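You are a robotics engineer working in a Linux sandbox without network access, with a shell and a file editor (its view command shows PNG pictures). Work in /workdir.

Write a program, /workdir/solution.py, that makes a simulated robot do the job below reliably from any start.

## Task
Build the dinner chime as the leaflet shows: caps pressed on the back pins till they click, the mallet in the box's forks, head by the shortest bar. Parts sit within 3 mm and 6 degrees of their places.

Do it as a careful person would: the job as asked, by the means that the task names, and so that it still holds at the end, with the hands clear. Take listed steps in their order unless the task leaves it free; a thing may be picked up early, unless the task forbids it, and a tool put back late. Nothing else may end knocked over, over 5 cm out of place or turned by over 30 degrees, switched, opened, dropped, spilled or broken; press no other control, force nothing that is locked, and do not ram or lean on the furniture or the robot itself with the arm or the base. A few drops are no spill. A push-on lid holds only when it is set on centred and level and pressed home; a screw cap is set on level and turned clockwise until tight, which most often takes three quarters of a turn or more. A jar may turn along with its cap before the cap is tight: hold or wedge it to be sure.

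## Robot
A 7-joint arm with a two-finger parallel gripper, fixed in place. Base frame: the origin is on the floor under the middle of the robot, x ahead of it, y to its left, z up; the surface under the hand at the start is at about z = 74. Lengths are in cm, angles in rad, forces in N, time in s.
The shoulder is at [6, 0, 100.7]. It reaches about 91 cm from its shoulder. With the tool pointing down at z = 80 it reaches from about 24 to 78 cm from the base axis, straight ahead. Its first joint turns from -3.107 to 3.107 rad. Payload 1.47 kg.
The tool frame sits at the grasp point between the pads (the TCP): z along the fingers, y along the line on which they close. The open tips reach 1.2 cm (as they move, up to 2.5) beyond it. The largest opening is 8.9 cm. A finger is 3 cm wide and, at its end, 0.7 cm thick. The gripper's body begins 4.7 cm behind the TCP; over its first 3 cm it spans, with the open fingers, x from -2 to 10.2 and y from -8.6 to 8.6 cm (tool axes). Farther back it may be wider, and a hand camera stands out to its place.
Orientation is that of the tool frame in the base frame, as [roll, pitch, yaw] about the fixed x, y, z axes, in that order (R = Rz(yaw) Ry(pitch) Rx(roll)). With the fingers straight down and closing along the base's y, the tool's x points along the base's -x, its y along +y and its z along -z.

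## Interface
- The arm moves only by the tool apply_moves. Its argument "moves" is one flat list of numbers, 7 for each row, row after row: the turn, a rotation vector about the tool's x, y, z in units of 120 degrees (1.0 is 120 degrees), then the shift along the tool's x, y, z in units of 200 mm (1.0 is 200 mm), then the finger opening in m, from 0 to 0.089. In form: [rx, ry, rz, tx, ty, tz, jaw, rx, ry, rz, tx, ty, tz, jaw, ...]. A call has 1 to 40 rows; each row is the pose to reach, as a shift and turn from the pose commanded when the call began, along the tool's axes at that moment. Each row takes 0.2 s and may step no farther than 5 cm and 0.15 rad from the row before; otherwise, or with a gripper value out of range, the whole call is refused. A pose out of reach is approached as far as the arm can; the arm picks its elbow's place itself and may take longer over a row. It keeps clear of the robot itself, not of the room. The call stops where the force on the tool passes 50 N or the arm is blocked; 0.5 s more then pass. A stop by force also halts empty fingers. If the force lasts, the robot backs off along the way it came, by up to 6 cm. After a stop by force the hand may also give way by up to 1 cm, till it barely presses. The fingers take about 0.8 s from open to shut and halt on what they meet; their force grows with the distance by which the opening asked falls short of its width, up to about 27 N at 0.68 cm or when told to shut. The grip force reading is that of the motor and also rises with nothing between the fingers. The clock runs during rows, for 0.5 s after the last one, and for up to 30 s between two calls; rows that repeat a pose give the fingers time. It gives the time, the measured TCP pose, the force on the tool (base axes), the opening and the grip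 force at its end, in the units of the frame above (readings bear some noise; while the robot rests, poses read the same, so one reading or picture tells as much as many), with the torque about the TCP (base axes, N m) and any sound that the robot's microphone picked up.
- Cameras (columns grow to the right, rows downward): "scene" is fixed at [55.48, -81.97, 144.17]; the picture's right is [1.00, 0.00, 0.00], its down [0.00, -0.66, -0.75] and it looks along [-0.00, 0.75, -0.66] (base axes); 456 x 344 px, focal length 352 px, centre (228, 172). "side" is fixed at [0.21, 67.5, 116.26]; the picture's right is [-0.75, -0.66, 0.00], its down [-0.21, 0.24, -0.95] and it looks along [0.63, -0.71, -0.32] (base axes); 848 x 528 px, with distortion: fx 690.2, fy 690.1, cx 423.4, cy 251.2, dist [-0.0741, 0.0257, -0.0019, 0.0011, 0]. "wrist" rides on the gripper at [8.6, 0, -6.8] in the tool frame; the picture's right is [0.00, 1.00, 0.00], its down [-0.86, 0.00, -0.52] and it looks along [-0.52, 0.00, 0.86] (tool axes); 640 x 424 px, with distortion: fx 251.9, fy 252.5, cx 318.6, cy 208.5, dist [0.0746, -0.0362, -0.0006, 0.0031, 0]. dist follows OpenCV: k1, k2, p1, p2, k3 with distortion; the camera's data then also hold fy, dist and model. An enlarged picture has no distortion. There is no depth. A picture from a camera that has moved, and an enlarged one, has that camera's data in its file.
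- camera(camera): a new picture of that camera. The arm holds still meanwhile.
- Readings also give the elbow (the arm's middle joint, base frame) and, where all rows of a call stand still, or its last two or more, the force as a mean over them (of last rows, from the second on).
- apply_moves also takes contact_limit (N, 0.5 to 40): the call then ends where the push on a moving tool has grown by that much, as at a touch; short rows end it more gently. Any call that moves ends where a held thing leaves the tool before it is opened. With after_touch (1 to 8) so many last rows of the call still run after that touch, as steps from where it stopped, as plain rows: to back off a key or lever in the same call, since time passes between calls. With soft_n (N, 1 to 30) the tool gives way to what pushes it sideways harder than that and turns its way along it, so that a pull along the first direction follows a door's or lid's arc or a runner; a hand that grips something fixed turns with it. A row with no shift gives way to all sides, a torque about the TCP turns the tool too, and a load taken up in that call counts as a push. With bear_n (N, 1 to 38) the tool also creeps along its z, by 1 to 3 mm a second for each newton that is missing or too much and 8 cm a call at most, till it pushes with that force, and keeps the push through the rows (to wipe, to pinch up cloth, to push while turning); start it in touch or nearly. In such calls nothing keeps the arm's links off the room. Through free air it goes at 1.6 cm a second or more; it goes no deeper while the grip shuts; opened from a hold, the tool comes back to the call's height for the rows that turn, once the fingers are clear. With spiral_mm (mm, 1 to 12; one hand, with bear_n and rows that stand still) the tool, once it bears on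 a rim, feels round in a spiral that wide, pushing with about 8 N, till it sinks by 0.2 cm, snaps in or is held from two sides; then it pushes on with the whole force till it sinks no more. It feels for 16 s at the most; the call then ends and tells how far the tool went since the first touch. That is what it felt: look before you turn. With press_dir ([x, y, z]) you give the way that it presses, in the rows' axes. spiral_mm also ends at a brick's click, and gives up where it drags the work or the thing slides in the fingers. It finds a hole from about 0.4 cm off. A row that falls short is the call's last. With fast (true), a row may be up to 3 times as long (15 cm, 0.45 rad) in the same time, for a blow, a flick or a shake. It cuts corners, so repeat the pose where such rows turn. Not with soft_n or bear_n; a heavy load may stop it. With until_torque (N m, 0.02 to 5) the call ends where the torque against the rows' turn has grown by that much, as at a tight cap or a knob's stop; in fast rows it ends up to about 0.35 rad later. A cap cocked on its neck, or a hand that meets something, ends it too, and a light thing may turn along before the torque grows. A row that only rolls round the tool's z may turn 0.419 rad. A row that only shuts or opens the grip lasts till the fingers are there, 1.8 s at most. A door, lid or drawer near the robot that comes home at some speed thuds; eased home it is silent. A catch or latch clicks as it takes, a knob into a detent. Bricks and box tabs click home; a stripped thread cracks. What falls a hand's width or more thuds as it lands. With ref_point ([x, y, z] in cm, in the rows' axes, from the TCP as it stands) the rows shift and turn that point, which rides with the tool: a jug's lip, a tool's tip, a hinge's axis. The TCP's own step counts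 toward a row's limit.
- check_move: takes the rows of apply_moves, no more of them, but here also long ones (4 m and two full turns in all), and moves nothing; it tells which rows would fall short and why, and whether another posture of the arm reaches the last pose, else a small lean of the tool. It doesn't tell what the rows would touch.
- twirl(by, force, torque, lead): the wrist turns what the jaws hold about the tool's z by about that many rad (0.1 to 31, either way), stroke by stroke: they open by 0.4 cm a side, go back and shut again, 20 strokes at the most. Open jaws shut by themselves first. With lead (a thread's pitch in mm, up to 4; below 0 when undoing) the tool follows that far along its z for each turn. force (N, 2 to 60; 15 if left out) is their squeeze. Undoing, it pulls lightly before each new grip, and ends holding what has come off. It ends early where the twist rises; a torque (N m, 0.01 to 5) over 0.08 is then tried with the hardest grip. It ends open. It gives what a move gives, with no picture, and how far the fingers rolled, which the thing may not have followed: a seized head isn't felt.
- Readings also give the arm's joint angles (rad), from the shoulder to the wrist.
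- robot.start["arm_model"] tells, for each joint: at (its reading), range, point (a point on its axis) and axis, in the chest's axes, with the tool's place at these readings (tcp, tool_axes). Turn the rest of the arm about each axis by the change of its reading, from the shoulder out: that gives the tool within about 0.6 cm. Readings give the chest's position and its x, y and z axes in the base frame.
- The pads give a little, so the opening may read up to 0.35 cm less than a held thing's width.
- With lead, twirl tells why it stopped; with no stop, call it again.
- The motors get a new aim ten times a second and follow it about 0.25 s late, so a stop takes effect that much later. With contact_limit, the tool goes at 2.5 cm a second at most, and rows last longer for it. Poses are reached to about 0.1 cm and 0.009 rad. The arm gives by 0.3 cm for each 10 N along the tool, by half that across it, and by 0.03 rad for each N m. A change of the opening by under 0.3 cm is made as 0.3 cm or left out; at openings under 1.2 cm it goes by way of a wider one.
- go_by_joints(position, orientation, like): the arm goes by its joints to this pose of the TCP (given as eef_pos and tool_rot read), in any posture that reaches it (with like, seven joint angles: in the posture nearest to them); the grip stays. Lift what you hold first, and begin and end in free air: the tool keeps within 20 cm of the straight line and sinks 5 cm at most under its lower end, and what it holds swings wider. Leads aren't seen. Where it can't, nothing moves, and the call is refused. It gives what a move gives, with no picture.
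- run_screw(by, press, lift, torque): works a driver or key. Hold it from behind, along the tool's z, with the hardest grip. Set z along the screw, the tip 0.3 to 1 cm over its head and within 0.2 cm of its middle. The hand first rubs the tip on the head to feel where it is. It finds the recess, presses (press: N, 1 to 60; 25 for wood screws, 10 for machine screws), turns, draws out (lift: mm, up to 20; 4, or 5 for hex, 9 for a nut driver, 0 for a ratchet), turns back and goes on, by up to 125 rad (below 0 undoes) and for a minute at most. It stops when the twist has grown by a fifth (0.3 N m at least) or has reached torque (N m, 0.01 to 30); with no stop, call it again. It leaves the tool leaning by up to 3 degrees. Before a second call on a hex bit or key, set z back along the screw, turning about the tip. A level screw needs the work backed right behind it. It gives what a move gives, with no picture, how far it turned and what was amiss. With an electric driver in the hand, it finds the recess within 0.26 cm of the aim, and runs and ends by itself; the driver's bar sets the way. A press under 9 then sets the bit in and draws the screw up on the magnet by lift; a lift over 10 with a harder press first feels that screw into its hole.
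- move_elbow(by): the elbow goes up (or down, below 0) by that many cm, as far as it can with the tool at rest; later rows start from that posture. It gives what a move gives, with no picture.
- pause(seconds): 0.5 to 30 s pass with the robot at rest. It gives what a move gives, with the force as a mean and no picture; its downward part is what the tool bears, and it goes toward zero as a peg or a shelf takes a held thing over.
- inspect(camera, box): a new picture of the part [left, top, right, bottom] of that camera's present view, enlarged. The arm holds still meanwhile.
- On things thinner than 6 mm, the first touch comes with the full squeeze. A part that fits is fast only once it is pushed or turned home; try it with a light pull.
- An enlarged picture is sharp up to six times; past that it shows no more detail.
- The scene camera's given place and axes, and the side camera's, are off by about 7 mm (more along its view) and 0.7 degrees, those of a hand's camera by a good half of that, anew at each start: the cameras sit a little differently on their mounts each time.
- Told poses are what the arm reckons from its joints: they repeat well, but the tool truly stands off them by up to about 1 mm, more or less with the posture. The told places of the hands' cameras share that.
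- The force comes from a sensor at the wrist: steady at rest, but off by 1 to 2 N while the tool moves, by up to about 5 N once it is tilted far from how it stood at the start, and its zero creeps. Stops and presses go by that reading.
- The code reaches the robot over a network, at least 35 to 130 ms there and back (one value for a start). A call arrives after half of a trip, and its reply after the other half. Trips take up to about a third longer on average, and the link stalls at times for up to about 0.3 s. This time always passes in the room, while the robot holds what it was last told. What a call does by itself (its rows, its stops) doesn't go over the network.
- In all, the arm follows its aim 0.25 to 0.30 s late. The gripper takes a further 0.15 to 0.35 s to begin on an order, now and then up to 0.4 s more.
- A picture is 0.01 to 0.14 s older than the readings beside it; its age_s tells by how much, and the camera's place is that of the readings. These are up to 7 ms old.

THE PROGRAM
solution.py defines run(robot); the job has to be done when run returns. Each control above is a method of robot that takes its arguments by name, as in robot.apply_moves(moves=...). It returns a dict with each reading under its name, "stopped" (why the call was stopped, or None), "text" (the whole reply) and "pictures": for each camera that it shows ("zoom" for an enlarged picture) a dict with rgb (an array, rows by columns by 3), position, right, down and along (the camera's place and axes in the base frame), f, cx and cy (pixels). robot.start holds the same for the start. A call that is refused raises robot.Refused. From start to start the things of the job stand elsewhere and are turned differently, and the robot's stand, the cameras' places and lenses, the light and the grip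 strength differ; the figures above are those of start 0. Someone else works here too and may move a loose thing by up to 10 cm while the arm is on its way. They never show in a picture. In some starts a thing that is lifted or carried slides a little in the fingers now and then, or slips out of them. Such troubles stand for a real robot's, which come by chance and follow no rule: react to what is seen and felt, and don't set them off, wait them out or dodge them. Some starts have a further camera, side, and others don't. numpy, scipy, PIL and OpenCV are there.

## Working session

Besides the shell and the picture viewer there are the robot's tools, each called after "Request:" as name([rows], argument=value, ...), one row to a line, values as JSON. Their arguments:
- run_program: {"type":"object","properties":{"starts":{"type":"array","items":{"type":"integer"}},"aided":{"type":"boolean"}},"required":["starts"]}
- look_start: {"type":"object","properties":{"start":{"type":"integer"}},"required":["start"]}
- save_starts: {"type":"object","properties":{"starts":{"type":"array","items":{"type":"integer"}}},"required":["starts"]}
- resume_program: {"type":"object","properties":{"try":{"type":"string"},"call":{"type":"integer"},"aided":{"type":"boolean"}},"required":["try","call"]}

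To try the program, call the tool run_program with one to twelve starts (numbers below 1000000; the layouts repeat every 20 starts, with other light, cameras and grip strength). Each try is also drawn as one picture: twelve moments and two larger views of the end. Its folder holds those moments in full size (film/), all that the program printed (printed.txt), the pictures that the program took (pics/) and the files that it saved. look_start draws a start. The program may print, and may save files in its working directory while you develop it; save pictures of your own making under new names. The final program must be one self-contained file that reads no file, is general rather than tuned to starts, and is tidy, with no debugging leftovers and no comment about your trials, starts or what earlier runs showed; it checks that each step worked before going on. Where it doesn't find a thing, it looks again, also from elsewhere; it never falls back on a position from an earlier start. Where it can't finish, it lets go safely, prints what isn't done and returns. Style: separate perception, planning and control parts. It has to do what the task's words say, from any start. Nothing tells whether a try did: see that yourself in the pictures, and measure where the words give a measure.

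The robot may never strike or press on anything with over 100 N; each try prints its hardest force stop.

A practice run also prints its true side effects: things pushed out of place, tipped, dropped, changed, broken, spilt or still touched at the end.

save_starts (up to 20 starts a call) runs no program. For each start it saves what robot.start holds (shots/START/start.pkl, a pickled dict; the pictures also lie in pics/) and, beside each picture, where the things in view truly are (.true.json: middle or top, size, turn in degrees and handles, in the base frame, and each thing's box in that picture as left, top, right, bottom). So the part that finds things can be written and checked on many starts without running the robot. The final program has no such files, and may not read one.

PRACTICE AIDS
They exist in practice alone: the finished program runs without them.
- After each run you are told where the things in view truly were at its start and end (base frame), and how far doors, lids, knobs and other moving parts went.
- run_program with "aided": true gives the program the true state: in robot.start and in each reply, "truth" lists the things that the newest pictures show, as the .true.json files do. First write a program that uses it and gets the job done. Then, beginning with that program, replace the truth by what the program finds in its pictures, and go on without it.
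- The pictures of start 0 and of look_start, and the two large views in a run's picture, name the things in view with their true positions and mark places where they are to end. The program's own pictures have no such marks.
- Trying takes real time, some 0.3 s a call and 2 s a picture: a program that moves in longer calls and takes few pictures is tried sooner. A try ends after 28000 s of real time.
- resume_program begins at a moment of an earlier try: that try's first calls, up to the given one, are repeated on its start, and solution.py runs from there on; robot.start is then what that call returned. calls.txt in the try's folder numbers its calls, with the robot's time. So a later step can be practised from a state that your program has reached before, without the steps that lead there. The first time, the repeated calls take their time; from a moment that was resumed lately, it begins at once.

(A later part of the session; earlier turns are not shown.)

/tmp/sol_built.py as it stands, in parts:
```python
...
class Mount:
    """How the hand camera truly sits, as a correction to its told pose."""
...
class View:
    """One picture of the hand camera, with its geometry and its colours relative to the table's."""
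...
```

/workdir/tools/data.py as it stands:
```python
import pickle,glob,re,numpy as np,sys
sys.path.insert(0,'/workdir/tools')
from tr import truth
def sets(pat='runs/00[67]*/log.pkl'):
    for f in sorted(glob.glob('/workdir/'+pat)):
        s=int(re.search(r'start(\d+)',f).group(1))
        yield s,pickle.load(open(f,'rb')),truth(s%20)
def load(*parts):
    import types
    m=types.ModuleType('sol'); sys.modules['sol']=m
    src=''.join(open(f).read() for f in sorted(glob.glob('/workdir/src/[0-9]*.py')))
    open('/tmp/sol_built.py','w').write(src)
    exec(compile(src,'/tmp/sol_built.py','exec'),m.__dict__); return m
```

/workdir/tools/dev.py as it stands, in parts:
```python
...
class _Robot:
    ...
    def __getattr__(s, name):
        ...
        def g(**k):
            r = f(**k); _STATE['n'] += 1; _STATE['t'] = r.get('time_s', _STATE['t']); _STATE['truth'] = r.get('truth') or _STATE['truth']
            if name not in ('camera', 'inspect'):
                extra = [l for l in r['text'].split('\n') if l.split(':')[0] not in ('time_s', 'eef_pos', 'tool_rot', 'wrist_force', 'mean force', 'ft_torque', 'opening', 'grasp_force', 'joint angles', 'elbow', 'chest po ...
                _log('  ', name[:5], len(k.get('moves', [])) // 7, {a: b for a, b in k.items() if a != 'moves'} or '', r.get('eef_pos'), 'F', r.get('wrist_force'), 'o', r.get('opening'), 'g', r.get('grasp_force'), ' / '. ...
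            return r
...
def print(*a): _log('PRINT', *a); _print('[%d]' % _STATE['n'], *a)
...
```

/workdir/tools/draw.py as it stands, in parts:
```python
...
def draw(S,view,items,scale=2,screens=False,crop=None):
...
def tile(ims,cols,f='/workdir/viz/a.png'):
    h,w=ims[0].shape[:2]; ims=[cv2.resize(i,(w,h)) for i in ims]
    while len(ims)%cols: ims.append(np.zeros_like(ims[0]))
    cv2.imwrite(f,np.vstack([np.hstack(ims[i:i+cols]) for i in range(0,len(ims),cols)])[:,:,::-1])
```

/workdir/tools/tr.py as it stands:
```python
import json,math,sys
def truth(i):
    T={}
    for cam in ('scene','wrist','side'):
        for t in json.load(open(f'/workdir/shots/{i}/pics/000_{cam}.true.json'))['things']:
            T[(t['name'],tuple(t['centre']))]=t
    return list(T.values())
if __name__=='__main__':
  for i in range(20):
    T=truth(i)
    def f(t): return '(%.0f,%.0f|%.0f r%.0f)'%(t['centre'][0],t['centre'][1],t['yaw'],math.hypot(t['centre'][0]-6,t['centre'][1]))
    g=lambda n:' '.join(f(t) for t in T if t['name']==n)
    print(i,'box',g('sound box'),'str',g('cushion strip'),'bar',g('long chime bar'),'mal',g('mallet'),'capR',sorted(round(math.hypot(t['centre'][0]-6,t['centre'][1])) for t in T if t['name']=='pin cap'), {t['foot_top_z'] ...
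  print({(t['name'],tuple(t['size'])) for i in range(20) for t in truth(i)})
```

View /workdir/runs/008_start0/film.png

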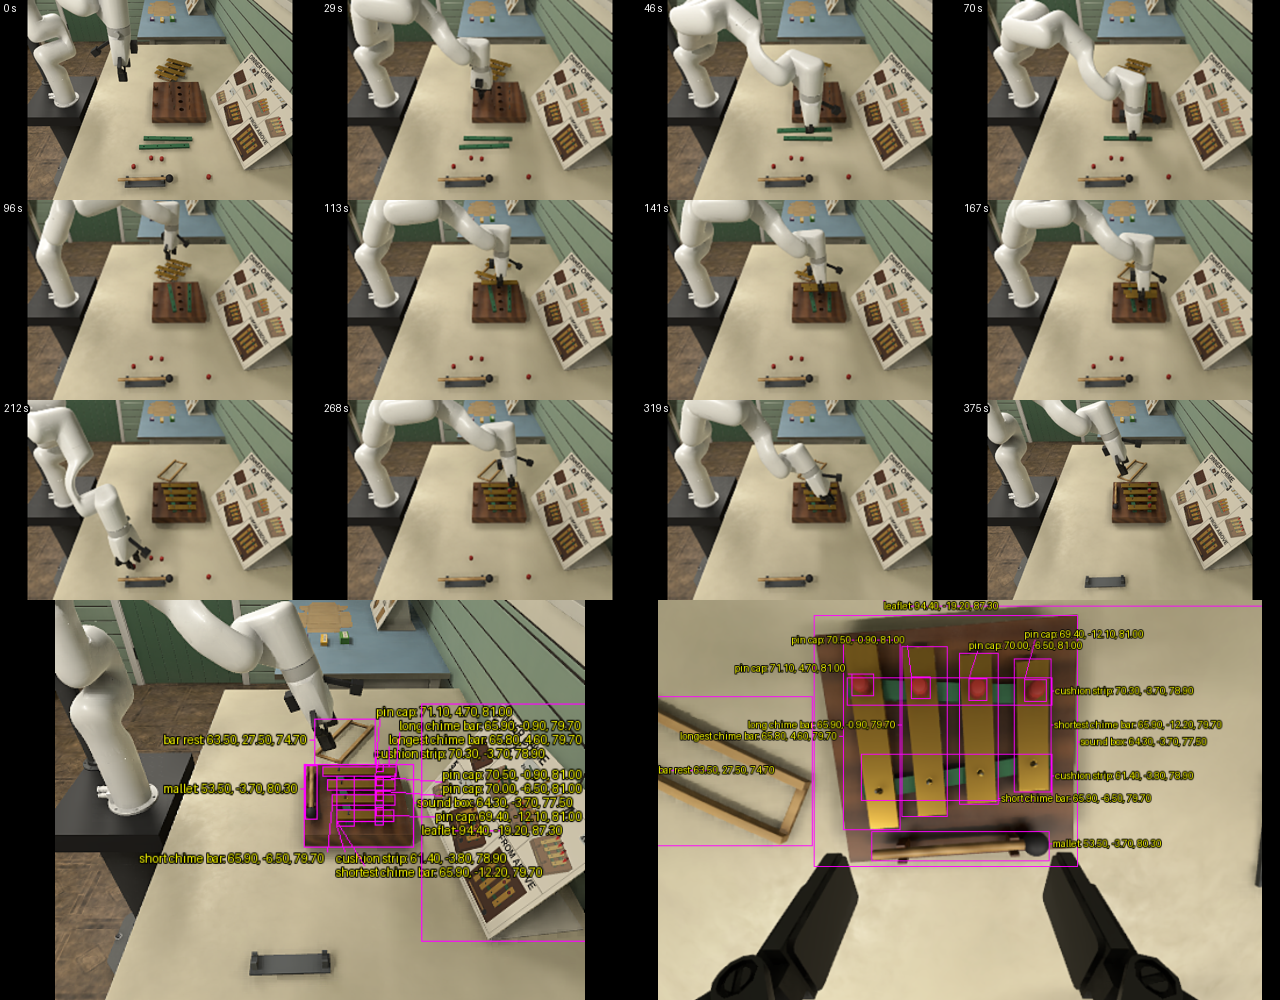

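```bash
cd /workdir; sed -i "s/'chest position', 'chest axes')\]/'chest position', 'chest axes') and not l.startswith('joints allow')]/" tools/dev.py; c(){ sed -e 's/joints allow a turn about the tool.s z of: \[[^]]*\]//' -e 's/the force on the tool changed by.*/TOUCH/' | cut -c1-200; }; cat runs/008_start21/log.txt | c | head -50; grep -A40 '===== mallet' runs/008_start23/log.txt | c;  grep -B1 -A1 'contact_limit.: 25' runs/008_*/log.txt | sed 's/joints allow a turn about the tool.s z of: \[[^]]*\]//' | cut -c 10-200
```

```text
[1 4s]    apply 18  [52.57, 15.27, 110.07] F [-0.2, -0.3, 0.0] o 8.88 g 0.0 
[2 6s]    apply 8  [54.9, 17.74, 112.03] F [-0.2, -0.4, -0.3] o 8.88 g 0.0 
[4 10s]    apply 12  [54.79, -17.78, 111.95] F [-0.1, -0.1, -0.1] o 8.88 g 0.0 
[6 13s]    apply 12  [31.91, -44.91, 112.12] F [0.0, 0.0, 0.1] o 8.88 g 0.1 
[8 17s]    apply 16  [65.88, -2.51, 95.62] F [-0.4, -0.2, -0.1] o 8.88 g 0.0 
[10 21s]    apply 14  [59.33, -4.84, 94.66] F [-0.2, -0.1, -0.3] o 8.88 g 0.1 
[12 24s]    apply 15  [65.92, -5.35, 95.92] F [-0.1, -0.1, -0.2] o 8.88 g 0.0 
[13 24s] fit_mount box (65.83 -4.80 78.28|0.0 -0.0 -85.0) <-0.55 -0.05 -0.02|0.0 -0.0 -0.1> sup 0.99 seen 0.82 err 0.28 sd [0.09 0.09 0.34 0.07 0.06 0.09]
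[14 26s]    apply 5  [57.75, -5.6, 86.27] F [-0.2, 0.0, 0.0] o 0.0 g 23.1 
[15 29s]    apply 21 {'contact_limit': 3.0} [57.78, -5.53, 83.44] F [-0.4, -0.2, 0.7] o 0.0 g 22.7  / stopped in row 9: TOUCH
[15 29s] fit_mount box (65.87 -4.58 80.86|0.1 -0.2 -87.6) <-0.22 0.06 -0.12|0.1 -0.2 -2.7> sup 0.83 seen 0.77 err 0.55 sd [0.11 0.11 0.47 0.08 0.08 0.13]
[15 29s] update 3 s21(65.1 -25.1 q0.80) b17(68.8 35.1 q0.77) b19(69.4 24.0 q0.80) b13(69.1 29.5 q0.75) b15(69.8 18.4 q0.69) n 5
[15 29s] update 5 s21(67.5 -25.4 q0.75) s21(39.9 -19.7 q0.76) m20(67.3 -44.9 q0.64) b15(71.8 18.8 q0.74) b19(71.5 24.4 q0.80) b13(71.0 30.0 q0.78) b17(70.8 35.5 q0.78) c2(74.8 -36.0 q0.80) c2(55.1 -33
[15 29s] update 7 s21(69.3 -26.4 q0.80) m20(69.4 -46.0 q0.78) c2(76.9 -36.9 q0.80) c2(56.9 -34.8 q0.80) c2(54.7 -29.7 q0.80) n 13
[15 29s] update 9  n 13
[15 29s] update 11 s21(66.8 -25.5 q0.80) b19(70.8 24.2 q0.80) b15(71.1 18.6 q0.74) c2(74.2 -36.3 q0.80) c2(54.4 -33.8 q0.80) c2(52.2 -28.6 q0.80) n 14
[15 29s] update 13 s21(67.7 -25.3 q0.69) c2(53.2 -28.2 q0.80) c2(55.4 -33.3 q0.80) n 14
[15 29s] ===== back cushion strip table_z 76.68
[15 29s] plan strip (65.10 -25.06 77.18|-0.0 -0.0 161.6) ('c3.3', array([-18.41,   8.  ,   0.  ]), 't4 s57.4', '(-4.41 -0.00 1.78|-180.0 -8.0 0.0)')
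[15 29s] plan strip (39.94 -19.68 77.18|-0.0 0.0 148.8) ('c0.1', array([-31.22,   0.  ,   0.  ]), 't-1 s33.8', '(-2.00 -0.00 2.19|-180.0 0.0 0.0)')
[15 29s] plan strip (69.32 -26.37 77.18|0.0 0.0 162.4) ('c1.9', array([-17.63,   8.01,  -0.  ]), 't5 s59.8', '(-2.43 -0.00 2.06|-180.0 -8.0 0.0)')
[15 29s] plan strip (67.72 -25.25 77.18|-0.0 0.0 161.1) ('c3.1', array([-18.95,   8.  ,   0.01]), 't3 s59.9', '(-4.41 -0.00 1.78|-180.0 -8.0 0.0)')
[16 34s]    apply 3  [57.72, -5.54, 89.67] F [-0.5, 0.0, -0.3] o 0.0 g 22.4 
[17 38s]    apply 17  [41.71, -20.71, 89.72] F [-0.1, -0.2, -0.3] o 5.12 g 0.0 
[18 38s] follow strip (39.38 -19.71 77.18|-0.0 0.0 149.0) <0.46 0.32 -0.00|-0.0 -0.0 0.2> sup 0.49 seen 1.00 err 0.42 sd [0.7  0.27 0.2  0.11 0.11 0.25]
[18 38s] update 18 s21(40.7 -21.2 q0.77) c2(39.8 -29.6 q0.80) n 15
[18 38s] plan strip (65.10 -25.06 77.18|-0.0 -0.0 161.6) ('c3.2', array([-18.41,   8.  ,   0.  ]), 't4 s57.4', '(-4.41 -0.00 1.78|-180.0 -8.0 0.0)')
[18 38s] plan strip (39.94 -19.68 77.18|-0.0 0.0 148.8) None
[18 38s] plan strip (69.32 -26.37 77.18|0.0 0.0 162.4) ('c1.7', array([-17.63,   8.01,  -0.  ]), 't5 s59.8', '(-2.43 -0.00 2.06|-180.0 -8.0 0.0)')
[18 38s] plan strip (67.72 -25.25 77.18|-0.0 0.0 161.1) ('c2.9', array([-18.95,   8.  ,   0.01]), 't3 s59.9', '(-4.41 -0.00 1.78|-180.0 -8.0 0.0)')
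[18 38s] plan strip (40.66 -21.22 77.18|0.0 0.0 149.0) None
[19 48s]    apply 9  [71.37, -27.1, 89.61] F [-0.1, -0.1, -0.1] o 5.12 g 0.0 
[20 48s] follow strip (68.91 -25.44 77.18|0.0 0.0 162.0) <0.67 -0.76 -0.00|0.0 -0.0 -0.4> sup 0.92 seen 1.00 err 0.19 sd [0.46 0.09 0.2  0.11 0.11 0.09]
[21 52s]    apply 17 {'contact_limit': 6.0} [70.84, -26.13, 82.36] F [-0.1, -0.1, -0.2] o 3.12 g 0.0 
[22 52s] follow strip (68.26 -25.17 77.18|0.0 0.0 161.9) <0.70 -0.06 -0.00|-0.0 -0.0 -0.1> sup 1.00 seen 0.79 err 0.21 sd [0.22 0.07 0.2  0.11 0.11 0.07]
[23 53s]    apply 3  [70.29, -25.81, 81.38] F [-0.2, -0.3, -0.1] o 3.12 g 0.1 
[24 55s]    apply 7 {'contact_limit': 4.0} [70.27, -25.88, 79.55] F [-0.2, -0.1, -0.2] o 3.12 g 0.0 
[25 56s]    apply 1  [70.28, -25.86, 79.55] F [-0.3, -0.2, -0.2] o 0.0 g 20.1 
[26 58s]    apply 1  [70.28, -25.86, 79.55] F [-0.3, -0.3, -0.3] o 3.08 g 0.0 
[26 58s] PRINT back cushion strip: the fingers did not close on the part
[26 58s] plan strip (65.10 -25.06 77.18|-0.0 -0.0 161.6) ('c6.8', array([-18.41,  -0.  ,   0.  ]), 't5 s56.7', '(0.00 -0.00 2.19|-180.0 0.0 0.0)')
[26 58s] plan strip (39.94 -19.68 77.18|-0.0 0.0 148.8) None
[26 58s] plan strip (68.26 -25.17 77.18|0.0 0.0 161.9) ('c7.1', array([-16.58,  37.98,  -2.54]), 't5 s53.7', '(-7.49 0.00 -2.48|180.0 -38.0 -0.0)')
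[26 58s] plan strip (67.72 -25.25 77.18|-0.0 0.0 161.1) ('c2.9', array([-18.95,   8.  ,   0.01]), 't3 s59.9', '(-4.41 -0.00 1.78|-180.0 -8.0 0.0)')
[26 58s] plan strip (40.66 -21.22 77.18|0.0 0.0 149.0) None
[27 70s]    apply 5  [70.29, -25.8, 89.61] F [-0.1, -0.1, -0.3] o 3.08 g 0.0 
[28 71s]    apply 3  [71.59, -26.55, 89.7] F [-0.2, 0.2, -0.3] o 5.08 g 0.0 
[29 71s] follow strip (68.32 -25.25 77.18|-0.0 0.0 161.9) <-0.57 -0.20 -0.00|-0.0 0.0 0.9> sup 0.95 seen 1.00 err 0.26 sd [0.37 0.1  0.2  0.11 0.11 0.09]
[30 76s]    apply 17 {'contact_limit': 6.0} [72.25, -26.61, 82.32] F [-0.1, 0.0, -0.2] o 3.08 g 0.1 
[31 76s] follow strip (68.24 -25.08 77.18|-0.0 0.0 161.9) <0.13 -0.14 -0.00|-0.0 -0.0 -0.0> sup 0.98 seen 0.73 err 0.22 sd [0.27 0.09 0.2  0.11 0.11 0.08]
[209 342s] ===== mallet table_z 74.09
[209 342s] plan mallet (58.72 -44.81 76.64|0.0 0.0 -6.9) ('c0.2', array([-6.85,  8.  ,  0.  ]), 't33 s60.1', '(-1.82 -0.00 1.25|-180.0 -8.0 0.0)')
[210 343s]    apply 1  [71.17, 0.48, 87.09] F [-0.1, -0.7, 0.1] o 2.57 g 0.1 
[211 346s]    apply 14  [60.21, -44.9, 87.37] F [-0.1, -0.7, 0.0] o 4.28 g 0.0 
[212 346s] follow mallet (58.76 -44.84 76.64|0.0 -0.0 -6.9) <0.05 -0.03 0.00|-0.0 -0.0 -0.1> sup 0.94 seen 0.94 err 0.54 sd [0.19 0.11 0.2  0.11 0.11 0.1 ]
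[213 350s]    apply 15 {'contact_limit': 6.0} [60.4, -45.1, 80.95] F [0.0, -0.7, 0.0] o 2.28 g 0.0 
[214 350s] follow mallet (58.78 -44.87 76.64|0.0 -0.0 -6.9) <0.02 -0.02 0.00|0.0 -0.0 0.1> sup 0.82 seen 0.95 err 0.77 sd [0.12 0.09 0.19 0.11 0.11 0.08]
[215 352s]    apply 3  [60.45, -45.07, 79.92] F [-0.1, -0.7, 0.0] o 2.28 g 0.1 
[216 353s]    apply 6 {'contact_limit': 4.0} [60.33, -45.08, 78.13] F [0.0, -0.7, 0.1] o 2.28 g 0.1 
[217 355s]    apply 1  [60.33, -45.08, 78.15] F [0.1, -0.6, 0.2] o 1.09 g 28.1 
[218 356s]    apply 4  [60.36, -45.11, 80.68] F [0.0, -0.6, -0.4] o 1.09 g 28.1 
[218 356s] -- seat
[219 358s]    apply 3  [60.36, -45.03, 87.1] F [0.0, -0.7, 0.1] o 1.09 g 27.4 
[220 361s]    apply 13  [69.52, -16.46, 86.97] F [-0.3, -0.7, -0.3] o 1.09 g 28.3 
[221 361s] in_hand mallet (-1.68 -0.08 0.80|180.0 -9.2 0.0) <0.08 0.08 0.47|0.0 1.2 -0.0> sup 0.93 seen 0.60 err 0.36 sd [0.08 0.08 1.39 0.06 0.92 0.06]
[221 361s] follow_box box (64.60 -6.59 78.39|0.0 0.0 17.3) <-0.00 -0.08 0.00|0.0 0.0 0.3> sup 0.94 seen 0.22 err 0.75 sd [0.19 0.25 0.1  0.06 0.06 0.12]
[222 364s]    apply 9  [69.42, -16.65, 83.27] F [0.1, -0.5, -0.3] o 1.09 g 27.7 
[223 364s] in_hand mallet (-1.63 -0.08 0.53|-180.0 -10.9 -0.0) <-0.00 -0.01 0.27|0.0 1.7 0.1> sup 0.93 seen 0.56 err 0.47 sd [0.11 0.1  1.75 0.06 1.16 0.08]
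[223 364s] follow_box box (64.58 -6.56 78.39|-0.0 0.0 17.3) <-0.00 0.04 0.00|-0.0 0.0 0.0> sup 0.95 seen 0.07 err 0.34 sd [0.21 0.4  0.1  0.06 0.06 0.22]
[224 366s]    apply 4  [69.31, -16.61, 82.84] F [-0.1, -0.8, -0.2] o 1.09 g 27.7 
[225 367s]    apply 9 {'contact_limit': 4.0} [69.36, -16.65, 82.36] F [-0.3, -0.6, 0.6] o 1.09 g 27.9  / stopped in row 5: TOUCH
[226 369s]    apply 4  [69.34, -16.53, 82.97] F [0.1, -0.6, -0.3] o 1.09 g 28.6 
[227 369s] in_hand mallet (-1.60 -0.08 0.38|180.0 -12.1 0.1) <0.01 0.01 0.15|0.0 1.1 -0.1> sup 0.92 seen 0.53 err 0.52 sd [0.1  0.13 2.1  0.06 1.38 0.1 ]
[227 369s] follow_box box (64.61 -6.55 78.39|-0.0 -0.0 17.3) <0.03 -0.01 0.00|-0.0 -0.0 -0.1> sup 0.94 seen 0.05 err 0.15 sd [0.19 0.42 0.1  0.06 0.06 0.23]
[228 370s]    apply 3  [69.4, -16.62, 82.75] F [0.0, -0.7, -0.2] o 1.09 g 28.0 
[229 372s]    apply 9 {'contact_limit': 4.0} [69.41, -16.64, 82.4] F [0.0, -0.6, -0.1] o 1.09 g 27.9  / stopped in row 5: TOUCH
[230 373s]    apply 3  [69.34, -16.6, 82.93] F [0.0, -0.6, -0.2] o 1.09 g 28.3 
[231 373s] in_hand mallet (-1.58 -0.08 0.30|180.0 -13.0 0.1) <0.01 -0.00 0.08|0.0 1.0 -0.0> sup 0.96 seen 0.52 err 0.48 sd [0.1  0.14 2.38 0.06 1.58 0.11]
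[231 373s] follow_box box (64.60 -6.54 78.39|0.0 0.0 17.2) <-0.01 0.01 -0.00|0.0 0.0 -0.0> sup 0.98 seen 0.14 err 0.51 sd [0.14 0.23 0.1  0.06 0.06 0.09]
[232 375s]    apply 3  [69.28, -16.64, 82.63] F [-0.3, -0.7, -0.1] o 1.09 g 27.9 
[233 376s]    apply 9 {'contact_limit': 4.0} [69.34, -16.65, 82.43] F [0.1, -0.6, -0.1] o 1.09 g 27.9  / stopped in row 4: TOUCH
[234 378s]    apply 3  [69.22, -16.59, 82.87] F [0.0, -0.5, -0.1] o 1.09 g 27.8 
[235 378s] in_hand mallet (-1.55 -0.08 0.19|180.0 -14.1 0.1) <0.00 0.00 0.11|0.0 1.0 0.0> sup 0.91 seen 0.50 err 0.51 sd [0.09 0.16 2.6  0.06 1.79 0.12]
[235 378s] follow_box box (64.59 -6.55 78.39|0.0 0.0 17.3) <-0.01 -0.00 -0.00|0.0 0.0 0.0> sup 1.00 seen 0.14 err 0.37 sd [0.13 0.23 0.1  0.06 0.06 0.09]
[236 379s]    apply 3  [69.38, -16.61, 82.6] F [0.2, -0.5, -0.2] o 1.09 g 27.5 
[237 381s]    apply 9 {'contact_limit': 4.0} [69.43, -16.64, 82.5] F [0.2, -0.7, 0.0] o 1.09 g 27.6  / stopped in row 4: TOUCH
[237 381s] PRINT mallet: it did not go on
[237 381s] PRINT Not done: the mallet could not be seated
start0/log.txt-[140 229s]    apply 9 {'contact_limit': 4.0} [71.29, 4.64, 83.52] F [-0.5, -0.5, 1.7] o 1.6 g 26.8  / stopped in row 9: the force on the tool changed by as much as was asked; t
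start0/log.txt:[141 232s]    apply 12 {'contact_limit': 25.0} [71.3, 4.65, 83.38] F [-10.1, -1.2, 17.5] o 1.6 g 27.2  / heard: snap
start0/log.txt-[142 233s]    apply 1  [71.4, 4.64, 83.36] F [0.1, -0.1, 0.6] o 2.56 g 0.0 

start0/log.txt-[162 260s]    apply 9 {'contact_limit': 4.0} [70.78, -1.04, 83.5] F [-0.3, 0.0, 1.6] o 1.57 g 26.3  / stopped in row 9: the force on the tool changed by as much as was asked; t
start0/log.txt:[163 263s]    apply 12 {'contact_limit': 25.0} [70.82, -1.02, 83.33] F [-10.0, -0.1, 18.7] o 1.57 g 26.6  / heard: snap
start0/log.txt-[164 265s]    apply 1  [70.82, -1.02, 83.32] F [0.4, 0.0, 0.5] o 2.59 g 0.1 

start0/log.txt-[184 292s]    apply 9 {'contact_limit': 4.0} [70.06, -6.61, 83.45] F [-0.2, 0.1, 1.9] o 1.57 g 26.8  / stopped in row 9: the force on the tool changed by as much as was asked; 
start0/log.txt:[185 295s]    apply 12 {'contact_limit': 25.0} [70.09, -6.62, 83.25] F [-10.5, 1.1, 18.9] o 1.57 g 26.9  / heard: snap
start0/log.txt-[186 297s]    apply 1  [70.14, -6.62, 83.24] F [0.4, -0.2, 0.5] o 2.56 g 0.1 

start0/log.txt-[206 323s]    apply 9 {'contact_limit': 4.0} [68.93, -12.09, 83.57] F [0.3, -0.3, 1.9] o 1.6 g 26.7  / stopped in row 9: the force on the tool changed by as much as was asked; 
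start0/log.txt:[207 326s]    apply 13 {'contact_limit': 25.0} [68.89, -12.11, 83.4] F [-7.7, 1.4, 19.6] o 1.6 g 27.0  / heard: snap
start0/log.txt-[208 328s]    apply 1  [68.88, -12.11, 83.4] F [0.7, -0.4, 1.1] o 2.59 g 0.1 

start23/log.txt-[141 238s]    apply 9 {'contact_limit': 4.0} [54.64, -2.93, 83.62] F [0.0, 0.6, 1.2] o 1.56 g 28.2  / stopped in row 9: the force on the tool changed by as much as was asked; 
start23/log.txt:[142 242s]    apply 13 {'contact_limit': 25.0} [54.66, -2.92, 83.31] F [-0.7, -0.1, 1.5] o 1.56 g 27.9  / heard: snap / stopped in row 13: the force on the tool changed by as 
start23/log.txt-[143 243s]    apply 1  [54.61, -3.01, 83.35] F [-0.2, -0.7, 0.4] o 2.57 g 0.0 

start23/log.txt-[162 270s]    apply 9 {'contact_limit': 4.0} [60.09, -1.64, 83.61] F [-0.1, -0.1, 1.6] o 1.56 g 27.6  / stopped in row 9: the force on the tool changed by as much as was asked
start23/log.txt:[163 274s]    apply 13 {'contact_limit': 25.0} [60.14, -1.63, 83.42] F [0.1, -0.6, 0.7] o 1.56 g 27.8  / heard: snap / stopped in row 13: the force on the tool changed by as m
start23/log.txt-[164 275s]    apply 1  [60.06, -1.69, 83.44] F [0.0, -0.8, 0.4] o 2.57 g 0.0 

start23/log.txt-[183 302s]    apply 9 {'contact_limit': 4.0} [65.69, -0.64, 83.5] F [-0.5, 0.4, 1.7] o 1.56 g 28.2  / stopped in row 9: the force on the tool changed by as much as was asked; 
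start23/log.txt:[184 305s]    apply 12 {'contact_limit': 25.0} [65.73, -0.65, 83.22] F [-9.5, 2.7, 19.5] o 1.56 g 27.8  / heard: snap
start23/log.txt-[185 307s]    apply 1  [65.67, -0.64, 83.32] F [-0.3, -0.8, 0.3] o 2.57 g 0.0 

start23/log.txt-[205 335s]    apply 9 {'contact_limit': 4.0} [71.26, 0.55, 83.6] F [-0.6, -0.8, 0.7] o 1.56 g 27.9  / stopped in row 9: the force on the tool changed by as much as was asked; 
start23/log.txt:[206 338s]    apply 12 {'contact_limit': 25.0} [71.24, 0.51, 83.45] F [-9.6, 0.4, 18.7] o 1.56 g 28.5  / heard: snap
start23/log.txt-[207 340s]    apply 1  [71.31, 0.52, 83.4] F [0.0, -0.8, 0.2] o 2.57 g 0.1 

start28/log.txt-[142 224s]    apply 9 {'contact_limit': 4.0} [62.13, -41.04, 83.6] F [-0.7, 0.0, 0.6] o 1.61 g 28.2  / stopped in row 9: the force on the tool changed by as much as was asked;
start28/log.txt:[143 227s]    apply 12 {'contact_limit': 25.0} [62.14, -41.02, 83.41] F [-11.9, 8.4, 17.8] o 1.61 g 27.8  / heard: snap
start28/log.txt-[144 230s]    apply 1  [62.13, -41.01, 83.4] F [-0.4, -0.2, 0.2] o 2.59 g 0.1 

start28/log.txt-[164 256s]    apply 9 {'contact_limit': 4.0} [59.08, -45.75, 83.64] F [-1.6, 0.1, 1.8] o 1.61 g 28.0  / stopped in row 9: the force on the tool changed by as much as was asked
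start28/log.txt:[165 259s]    apply 12 {'contact_limit': 25.0} [59.09, -45.77, 83.48] F [-10.9, 7.5, 17.9] o 1.61 g 27.8  / heard: snap
start28/log.txt-[166 261s]    apply 1  [59.08, -45.78, 83.47] F [-0.5, -0.3, 0.2] o 2.59 g 0.1 

start28/log.txt-[186 287s]    apply 9 {'contact_limit': 4.0} [55.91, -50.45, 83.61] F [-1.1, 0.0, 1.5] o 1.56 g 28.2  / stopped in row 9: the force on the tool changed by as much as was asked
start28/log.txt:[187 290s]    apply 12 {'contact_limit': 25.0} [55.94, -50.44, 83.46] F [-8.7, 5.8, 16.7] o 1.56 g 27.5  / heard: snap
start28/log.txt-[188 292s]    apply 1  [55.93, -50.44, 83.45] F [-0.5, -0.5, 0.5] o 2.59 g 0.0 

start28/log.txt-[208 316s]    apply 9 {'contact_limit': 4.0} [52.97, -55.16, 83.7] F [-1.6, 0.5, 1.0] o 1.61 g 28.0  / stopped in row 9: the force on the tool changed by as much as was asked;
start28/log.txt:[209 319s]    apply 12 {'contact_limit': 25.0} [53.0, -55.14, 83.51] F [-10.4, 7.8, 15.3] o 1.61 g 28.3  / heard: snap
start28/log.txt-[210 321s]    apply 1  [53.0, -55.12, 83.51] F [-0.5, -0.3, 0.3] o 2.57 g 0.0 
```

```bash
cd /workdir; cat >> tools/data.py <<'E'
def run_views(S,run):
    import cv2
    out=[]
    for p in pickle.load(open(f'/workdir/runs/{run}/views.pkl','rb')):
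        f=glob.glob(f'/workdir/runs/{run}/pics/{p["n"]:03d}_*.png')
        f=[x for x in f if 'wrist' in x or 'zoom' in x]
        if not f: continue
        p['rgb']=cv2.imread(f[0])[:,:,::-1]; p['zoom']='zoom' in f[0]; out.append(p)
    return out
def mkview(S,p):
    m=S.Mount(); m.error=p['mount']; v=S.View(p,p['tool'],p['opening'],m); v.n=p['n']; return v
def shape_of(S,size):
    return min([S.STRIP,S.CAP,S.MALLET]+S.BARS,key=lambda s:abs(s.size[0]-size[0])+abs(s.size[1]-size[1]))
E
grep -h in_hand runs/008_start0/log.txt runs/008_start28/log.txt | cut -c1-150 | awk 'NR%2==1'; cat > /tmp/ih.py <<'E'
import sys; sys.path.insert(0,'/workdir/tools')
from data import *; from draw import *
S=load()
P=run_views(S,sys.argv[1]); want=[int(a) for a in sys.argv[2:]]
ims=[]
for p in P:
    if p['n'] in want:
        v=mkview(S,p); it=[(S.BOX,p['box'])] if p['box'] is not None else []
        if p['holding']: it.append((shape_of(S,p['holding']),v.tool@p['grip']))
        ims.append(draw(S,v,it,1))
tile(ims,3 if len(ims)>4 else 2)
E
python - <<'E'
import sys; sys.path.insert(0,'/workdir/tools')
from data import *
P=pickle.load(open('/workdir/runs/008_start0/views.pkl','rb')); print([(p['n'],p['holding'] and p['holding'][0]) for p in P])
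E
python /tmp/ih.py 008_start0 26 28 62 116 134 135 201 234 236
```

```text
[26 50s] in_hand strip (-1.88 -0.06 2.39|180.0 -1.1 -0.3) <0.12 0.06 -0.20|-0.0 1.1 0.3> sup 0.98 seen 0.75 err 0.54 sd [0.1  0.09 0.31 0.56 0.18 0.06
[44 80s] in_hand strip (-1.99 -0.04 2.41|180.0 -1.5 -0.5) <0.01 0.04 -0.22|-0.0 1.5 0.5> sup 0.92 seen 0.74 err 0.56 sd [0.11 0.08 0.32 0.56 0.19 0.05
[62 110s] in_hand bar (0.00 -0.06 1.54|-180.0 -0.5 0.0) <0.00 0.06 0.04|0.0 0.5 -0.0> sup 0.98 seen 0.76 err 0.36 sd [0.06 0.06 0.15 0.48 0.1  0.05]
[80 137s] in_hand bar (-0.41 -0.06 1.74|-179.9 -7.8 -0.3) <-0.03 0.06 -0.01|0.0 -0.2 0.2> sup 0.99 seen 0.77 err 0.33 sd [0.09 0.06 0.21 0.47 0.16 0.0
[98 164s] in_hand bar (0.11 -0.06 1.51|180.0 0.3 -0.3) <0.11 0.06 0.07|-0.0 -0.3 0.3> sup 0.96 seen 0.72 err 0.38 sd [0.09 0.07 0.2  0.48 0.15 0.07]
[116 193s] in_hand bar (-0.07 -0.08 1.58|179.9 0.3 -0.2) <-0.07 0.08 -0.00|-0.1 -0.3 0.2> sup 0.93 seen 0.68 err 0.33 sd [0.15 0.07 0.24 0.48 0.18 0.0
[135 223s] in_hand cap (-0.80 -0.06 2.42|-180.0 -11.8 0.0) <-0.11 0.06 -0.16|0.0 -3.2 0.0> sup 0.69 seen 1.00 err 0.44 sd [0.31 0.05 0.45 0.27 1.13 0.
[157 255s] in_hand cap (-0.82 -0.06 2.36|-180.0 -11.9 0.0) <-0.14 0.06 -0.11|0.0 -3.1 -0.0> sup 0.78 seen 1.00 err 0.49 sd [0.3  0.05 0.44 0.26 1.14 0
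[179 286s] in_hand cap (-0.64 -0.06 2.36|-180.0 -11.7 0.0) <0.03 0.06 -0.06|0.0 -3.3 -0.0> sup 0.75 seen 1.00 err 0.44 sd [0.3  0.05 0.45 0.26 1.11 0.
[201 317s] in_hand cap (-1.01 -0.06 2.33|179.9 -34.5 -0.0) <0.04 0.06 -0.00|-0.1 -1.5 -0.0> sup 0.86 seen 1.00 err 0.55 sd [0.18 0.05 0.74 0.25 0.9  0
[232 361s] in_hand mallet (-1.55 -0.05 0.94|-180.0 -0.9 -0.1) <-0.05 0.05 0.36|-0.0 0.9 0.1> sup 0.94 seen 0.52 err 0.40 sd [0.08 0.19 1.74 0.06 1.18 
[28 53s] in_hand strip (-1.45 -0.05 2.87|-180.0 7.5 0.1) <0.05 0.05 -0.27|-0.0 0.5 -0.1> sup 0.99 seen 0.75 err 0.46 sd [0.09 0.09 0.26 0.55 0.15 0.06
[46 82s] in_hand strip (-0.72 -0.04 2.95|179.9 -21.7 0.2) <0.30 0.04 -0.44|0.0 -0.3 -0.2> sup 0.99 seen 0.63 err 0.20 sd [0.42 0.07 0.7  0.56 0.6  0.1
[64 108s] in_hand bar (-0.14 -0.04 1.63|-179.9 0.1 0.0) <-0.14 0.04 -0.05|0.1 -0.1 -0.0> sup 1.00 seen 0.77 err 0.23 sd [0.06 0.05 0.14 0.49 0.1  0.04
[82 136s] in_hand bar (-0.04 -0.04 1.67|179.9 0.1 0.1) <-0.04 0.04 -0.09|-0.1 -0.1 -0.1> sup 0.97 seen 0.75 err 0.29 sd [0.08 0.06 0.16 0.5  0.12 0.05
[100 163s] in_hand bar (0.01 -0.03 1.63|180.0 0.4 0.2) <0.01 0.03 -0.05|-0.0 -0.4 -0.2> sup 0.97 seen 0.73 err 0.28 sd [0.09 0.06 0.19 0.5  0.14 0.06]
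[118 192s] in_hand bar (-0.48 -0.05 1.83|-179.9 -7.9 -0.0) <-0.09 0.05 -0.11|0.1 -0.1 0.0> sup 0.98 seen 0.72 err 0.32 sd [0.12 0.06 0.28 0.51 0.24 0.
[137 219s] in_hand cap (-0.77 -0.03 2.38|-180.0 -13.7 -0.0) <-0.09 0.03 -0.12|0.0 -1.3 0.0> sup 0.84 seen 1.00 err 0.54 sd [0.37 0.04 0.53 0.26 1.65 0
[159 250s] in_hand cap (-0.74 -0.03 2.42|-180.0 -13.5 -0.0) <-0.05 0.03 -0.14|0.0 -1.5 0.0> sup 0.79 seen 1.00 err 0.48 sd [0.38 0.04 0.54 0.26 1.68 0
[181 281s] in_hand cap (-0.73 -0.03 2.43|-180.0 -12.1 -0.0) <-0.04 0.03 -0.16|0.0 -2.9 0.0> sup 0.83 seen 1.00 err 0.53 sd [0.33 0.04 0.48 0.26 1.41 0
[203 310s] in_hand cap (-0.96 -0.02 2.48|180.0 -12.3 -0.0) <-0.24 0.02 -0.26|-0.0 -2.7 0.0> sup 0.77 seen 1.00 err 0.53 sd [0.34 0.04 0.52 0.26 1.32 0
[229 347s] in_hand mallet (-1.47 -0.05 1.23|-180.0 1.1 0.2) <0.03 0.05 0.07|0.0 -1.1 -0.2> sup 0.86 seen 0.69 err 0.47 sd [0.07 0.07 0.23 0.06 0.15 0.
[(2, None), (4, None), (6, None), (8, None), (10, None), (12, None), (17, None), (19, None), (26, 21.0), (28, 21.0), (33, None), (35, None), (37, None), (44, 21.0), (46, 21.0), (51, None), (53, None), (55, None), (62, 19.0), (64, 19.0), (69, None), (71, None), (73, None), (80, 17.0), (82, 17.0), (87, None), (89, None), (91, None), (98, 15.0), (100, 15.0), (105, None), (107, None), (109, None), (116, 13.0), (118, 13.0), (123, None), (125, None), (127, None), (134, 1.6), (135, 1.6), (137, 1.6), (138, 1.6), (144, None), (147, None), (149, None), (156, 1.6), (157, 1.6), (159, 1.6), (160, 1.6), (166, None), (169, None), (171, None), (178, 1.6), (179, 1.6), (181, 1.6), (182, 1.6), (188, None), (191, None), (193, None), (200, 1.6), (201, 1.6), (203, 1.6), (204, 1.6), (210, None), (213, None), (215, None), (218, None), (220, None), (223, None), (225, None), (232, 19.7), (234, 19.7), (239, None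), (241, None)]
```

View /workdir/viz/a.png

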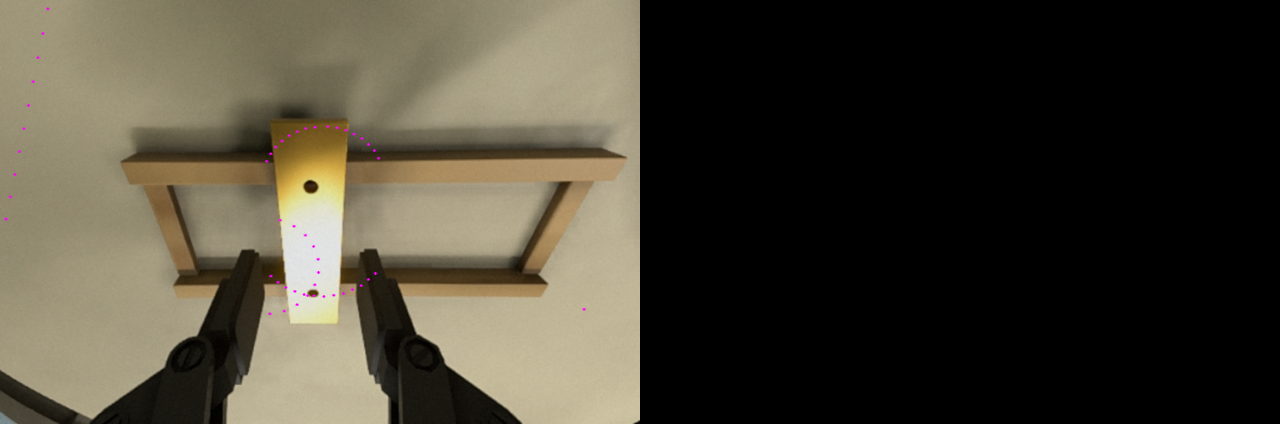

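```bash
cd /workdir; ls runs/008_start0/pics/*.png | wc -l; ls runs/008_start0/pics/*.png | sed 's/.*\///' | tr '\n' ' '; head -12 runs/008_start0/calls.txt | cut -c1-150; du -sh runs/008_start0
```

```text
77
000_scene.png 000_side.png 000_wrist.png 002_wrist.png 005_wrist.png 007_wrist.png 010_wrist.png 012_wrist.png 015_wrist.png 022_wrist.png 024_wrist.png 033_wrist.png 036_wrist.png 042_wrist.png 045_wrist.png 047_wrist.png 056_wrist.png 059_wrist.png 065_wrist.png 068_wrist.png 070_wrist.png 079_wrist.png 081_wrist.png 088_wrist.png 090_wrist.png 093_wrist.png 101_wrist.png 103_wrist.png 109_wrist.png 112_wrist.png 114_wrist.png 122_wrist.png 124_wrist.png 130_wrist.png 133_wrist.png 135_wrist.png 143_wrist.png 145_wrist.png 151_wrist.png 153_wrist.png 155_wrist.png 163_wrist.png 164_zoom.png 167_wrist.png 168_zoom.png 174_wrist.png 178_wrist.png 180_wrist.png 188_wrist.png 189_zoom.png 191_wrist.png 192_zoom.png 198_wrist.png 202_wrist.png 204_wrist.png 212_wrist.png 213_zoom.png 215_wrist.png 216_zoom.png 222_wrist.png 226_wrist.png 228_wrist.png 235_wrist.png 236_zoom.png 239_wrist.png 240_zoom.png 246_wrist.png 249_wrist.png 252_wrist.png 255_wrist.png 257_wrist.png 260_wrist.png 262_wrist.png 270_wrist.png 272_wrist.png 277_wrist.png 280_wrist.png 1 4.6 s apply_moves
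2 4.7 s camera
3 7.7 s apply_moves
4 7.7 s camera
5 10.7 s apply_moves
6 10.8 s camera
7 15.1 s apply_moves
8 15.2 s camera
9 18.7 s apply_moves
10 18.7 s camera
11 22.3 s apply_moves
12 22.4 s camera
31M	runs/008_start0
```

```bash
cd /workdir; python - <<'E'
p='tools/data.py'; s=open(p).read()
a=s.index('def run_views'); b=s.index('def mkview')
s=s[:a]+'''def run_views(S,run,only=None):
    import cv2
    F=[f for f in sorted(glob.glob(f'/workdir/runs/{run}/pics/*.png'),key=lambda f:int(f.split('/')[-1].split('_')[0])) if not f.split('/')[-1].startswith('000')]
    P=pickle.load(open(f'/workdir/runs/{run}/views.pkl','rb')); F=F[len(F)-len(P):]; assert len(F)==len(P),(len(F),len(P))
    out=[]
    for p,f in zip(P,F):
        p['zoom']='zoom' in f; p['file']=f
        if only is None or only(p): p['rgb']=cv2.imread(f)[:,:,::-1]; out.append(p)
    return out
'''+s[b:]
open(p,'w').write(s)
E
python /tmp/ih.py 008_start0 26 28 62 116 134 135 201 234 239
```

```text
(no output)
```

View /workdir/viz/a.png

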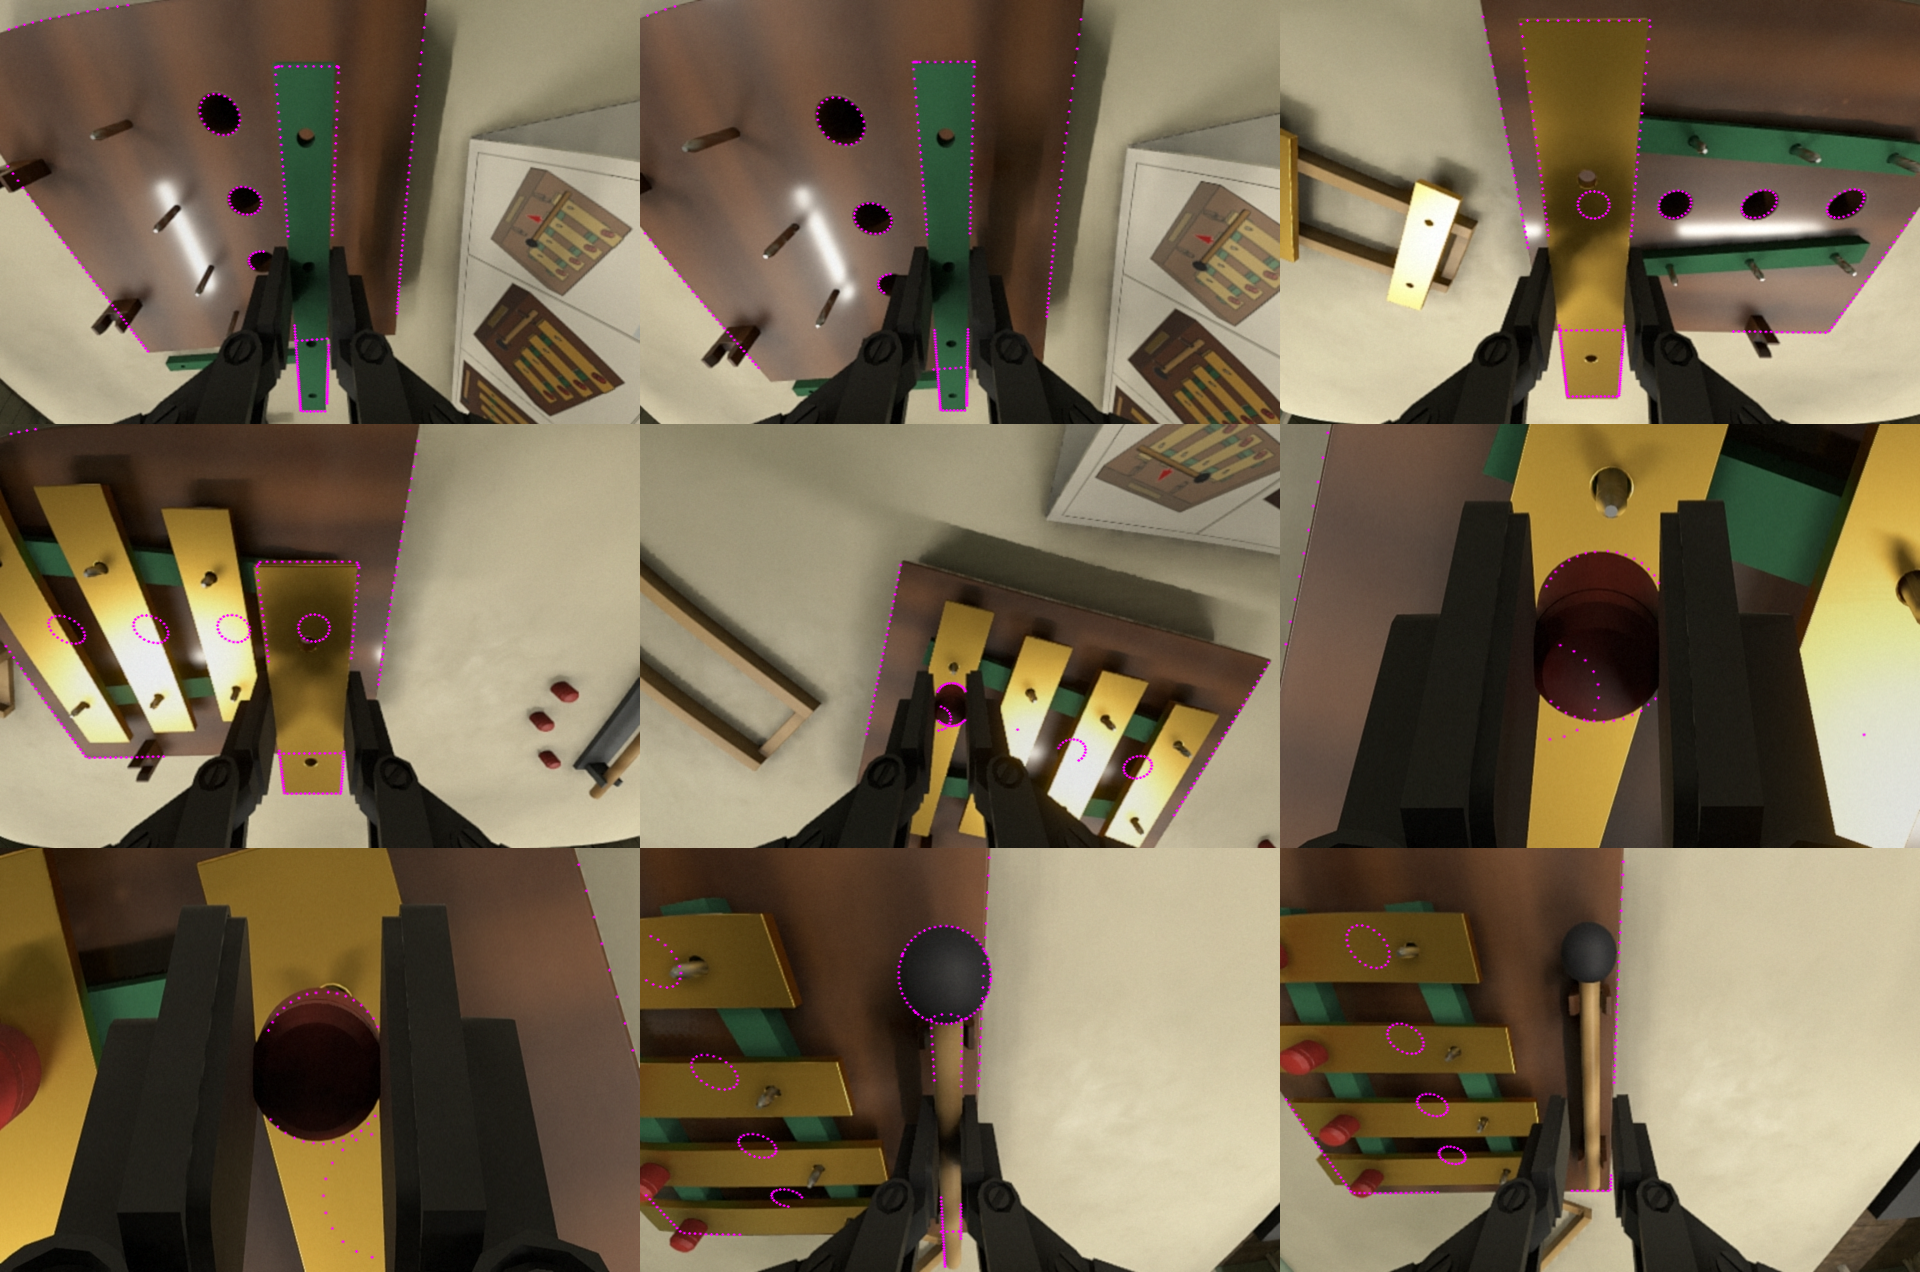

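```bash
cd /workdir; python - <<'E'
import cv2,numpy as np
a=cv2.imread('runs/003_start0/pics/014_zoom.png'); print(a.shape)
b=a[240:370,90:440]
b=cv2.resize(b,None,fx=4,fy=4,interpolation=cv2.INTER_CUBIC)
c=cv2.imread('runs/008_start0/pics/168_zoom.png')[80:340,200:440]; d=cv2.imread('runs/008_start0/pics/240_zoom.png')[80:340,200:440]
g=lambda x:cv2.resize((255*(x/255.)**0.5).astype(np.uint8),(700,758),interpolation=cv2.INTER_CUBIC)
cv2.imwrite('viz/a.png',np.vstack([b,np.hstack([g(c),g(d)])]))
E
```

```text
(527, 848, 3)
```

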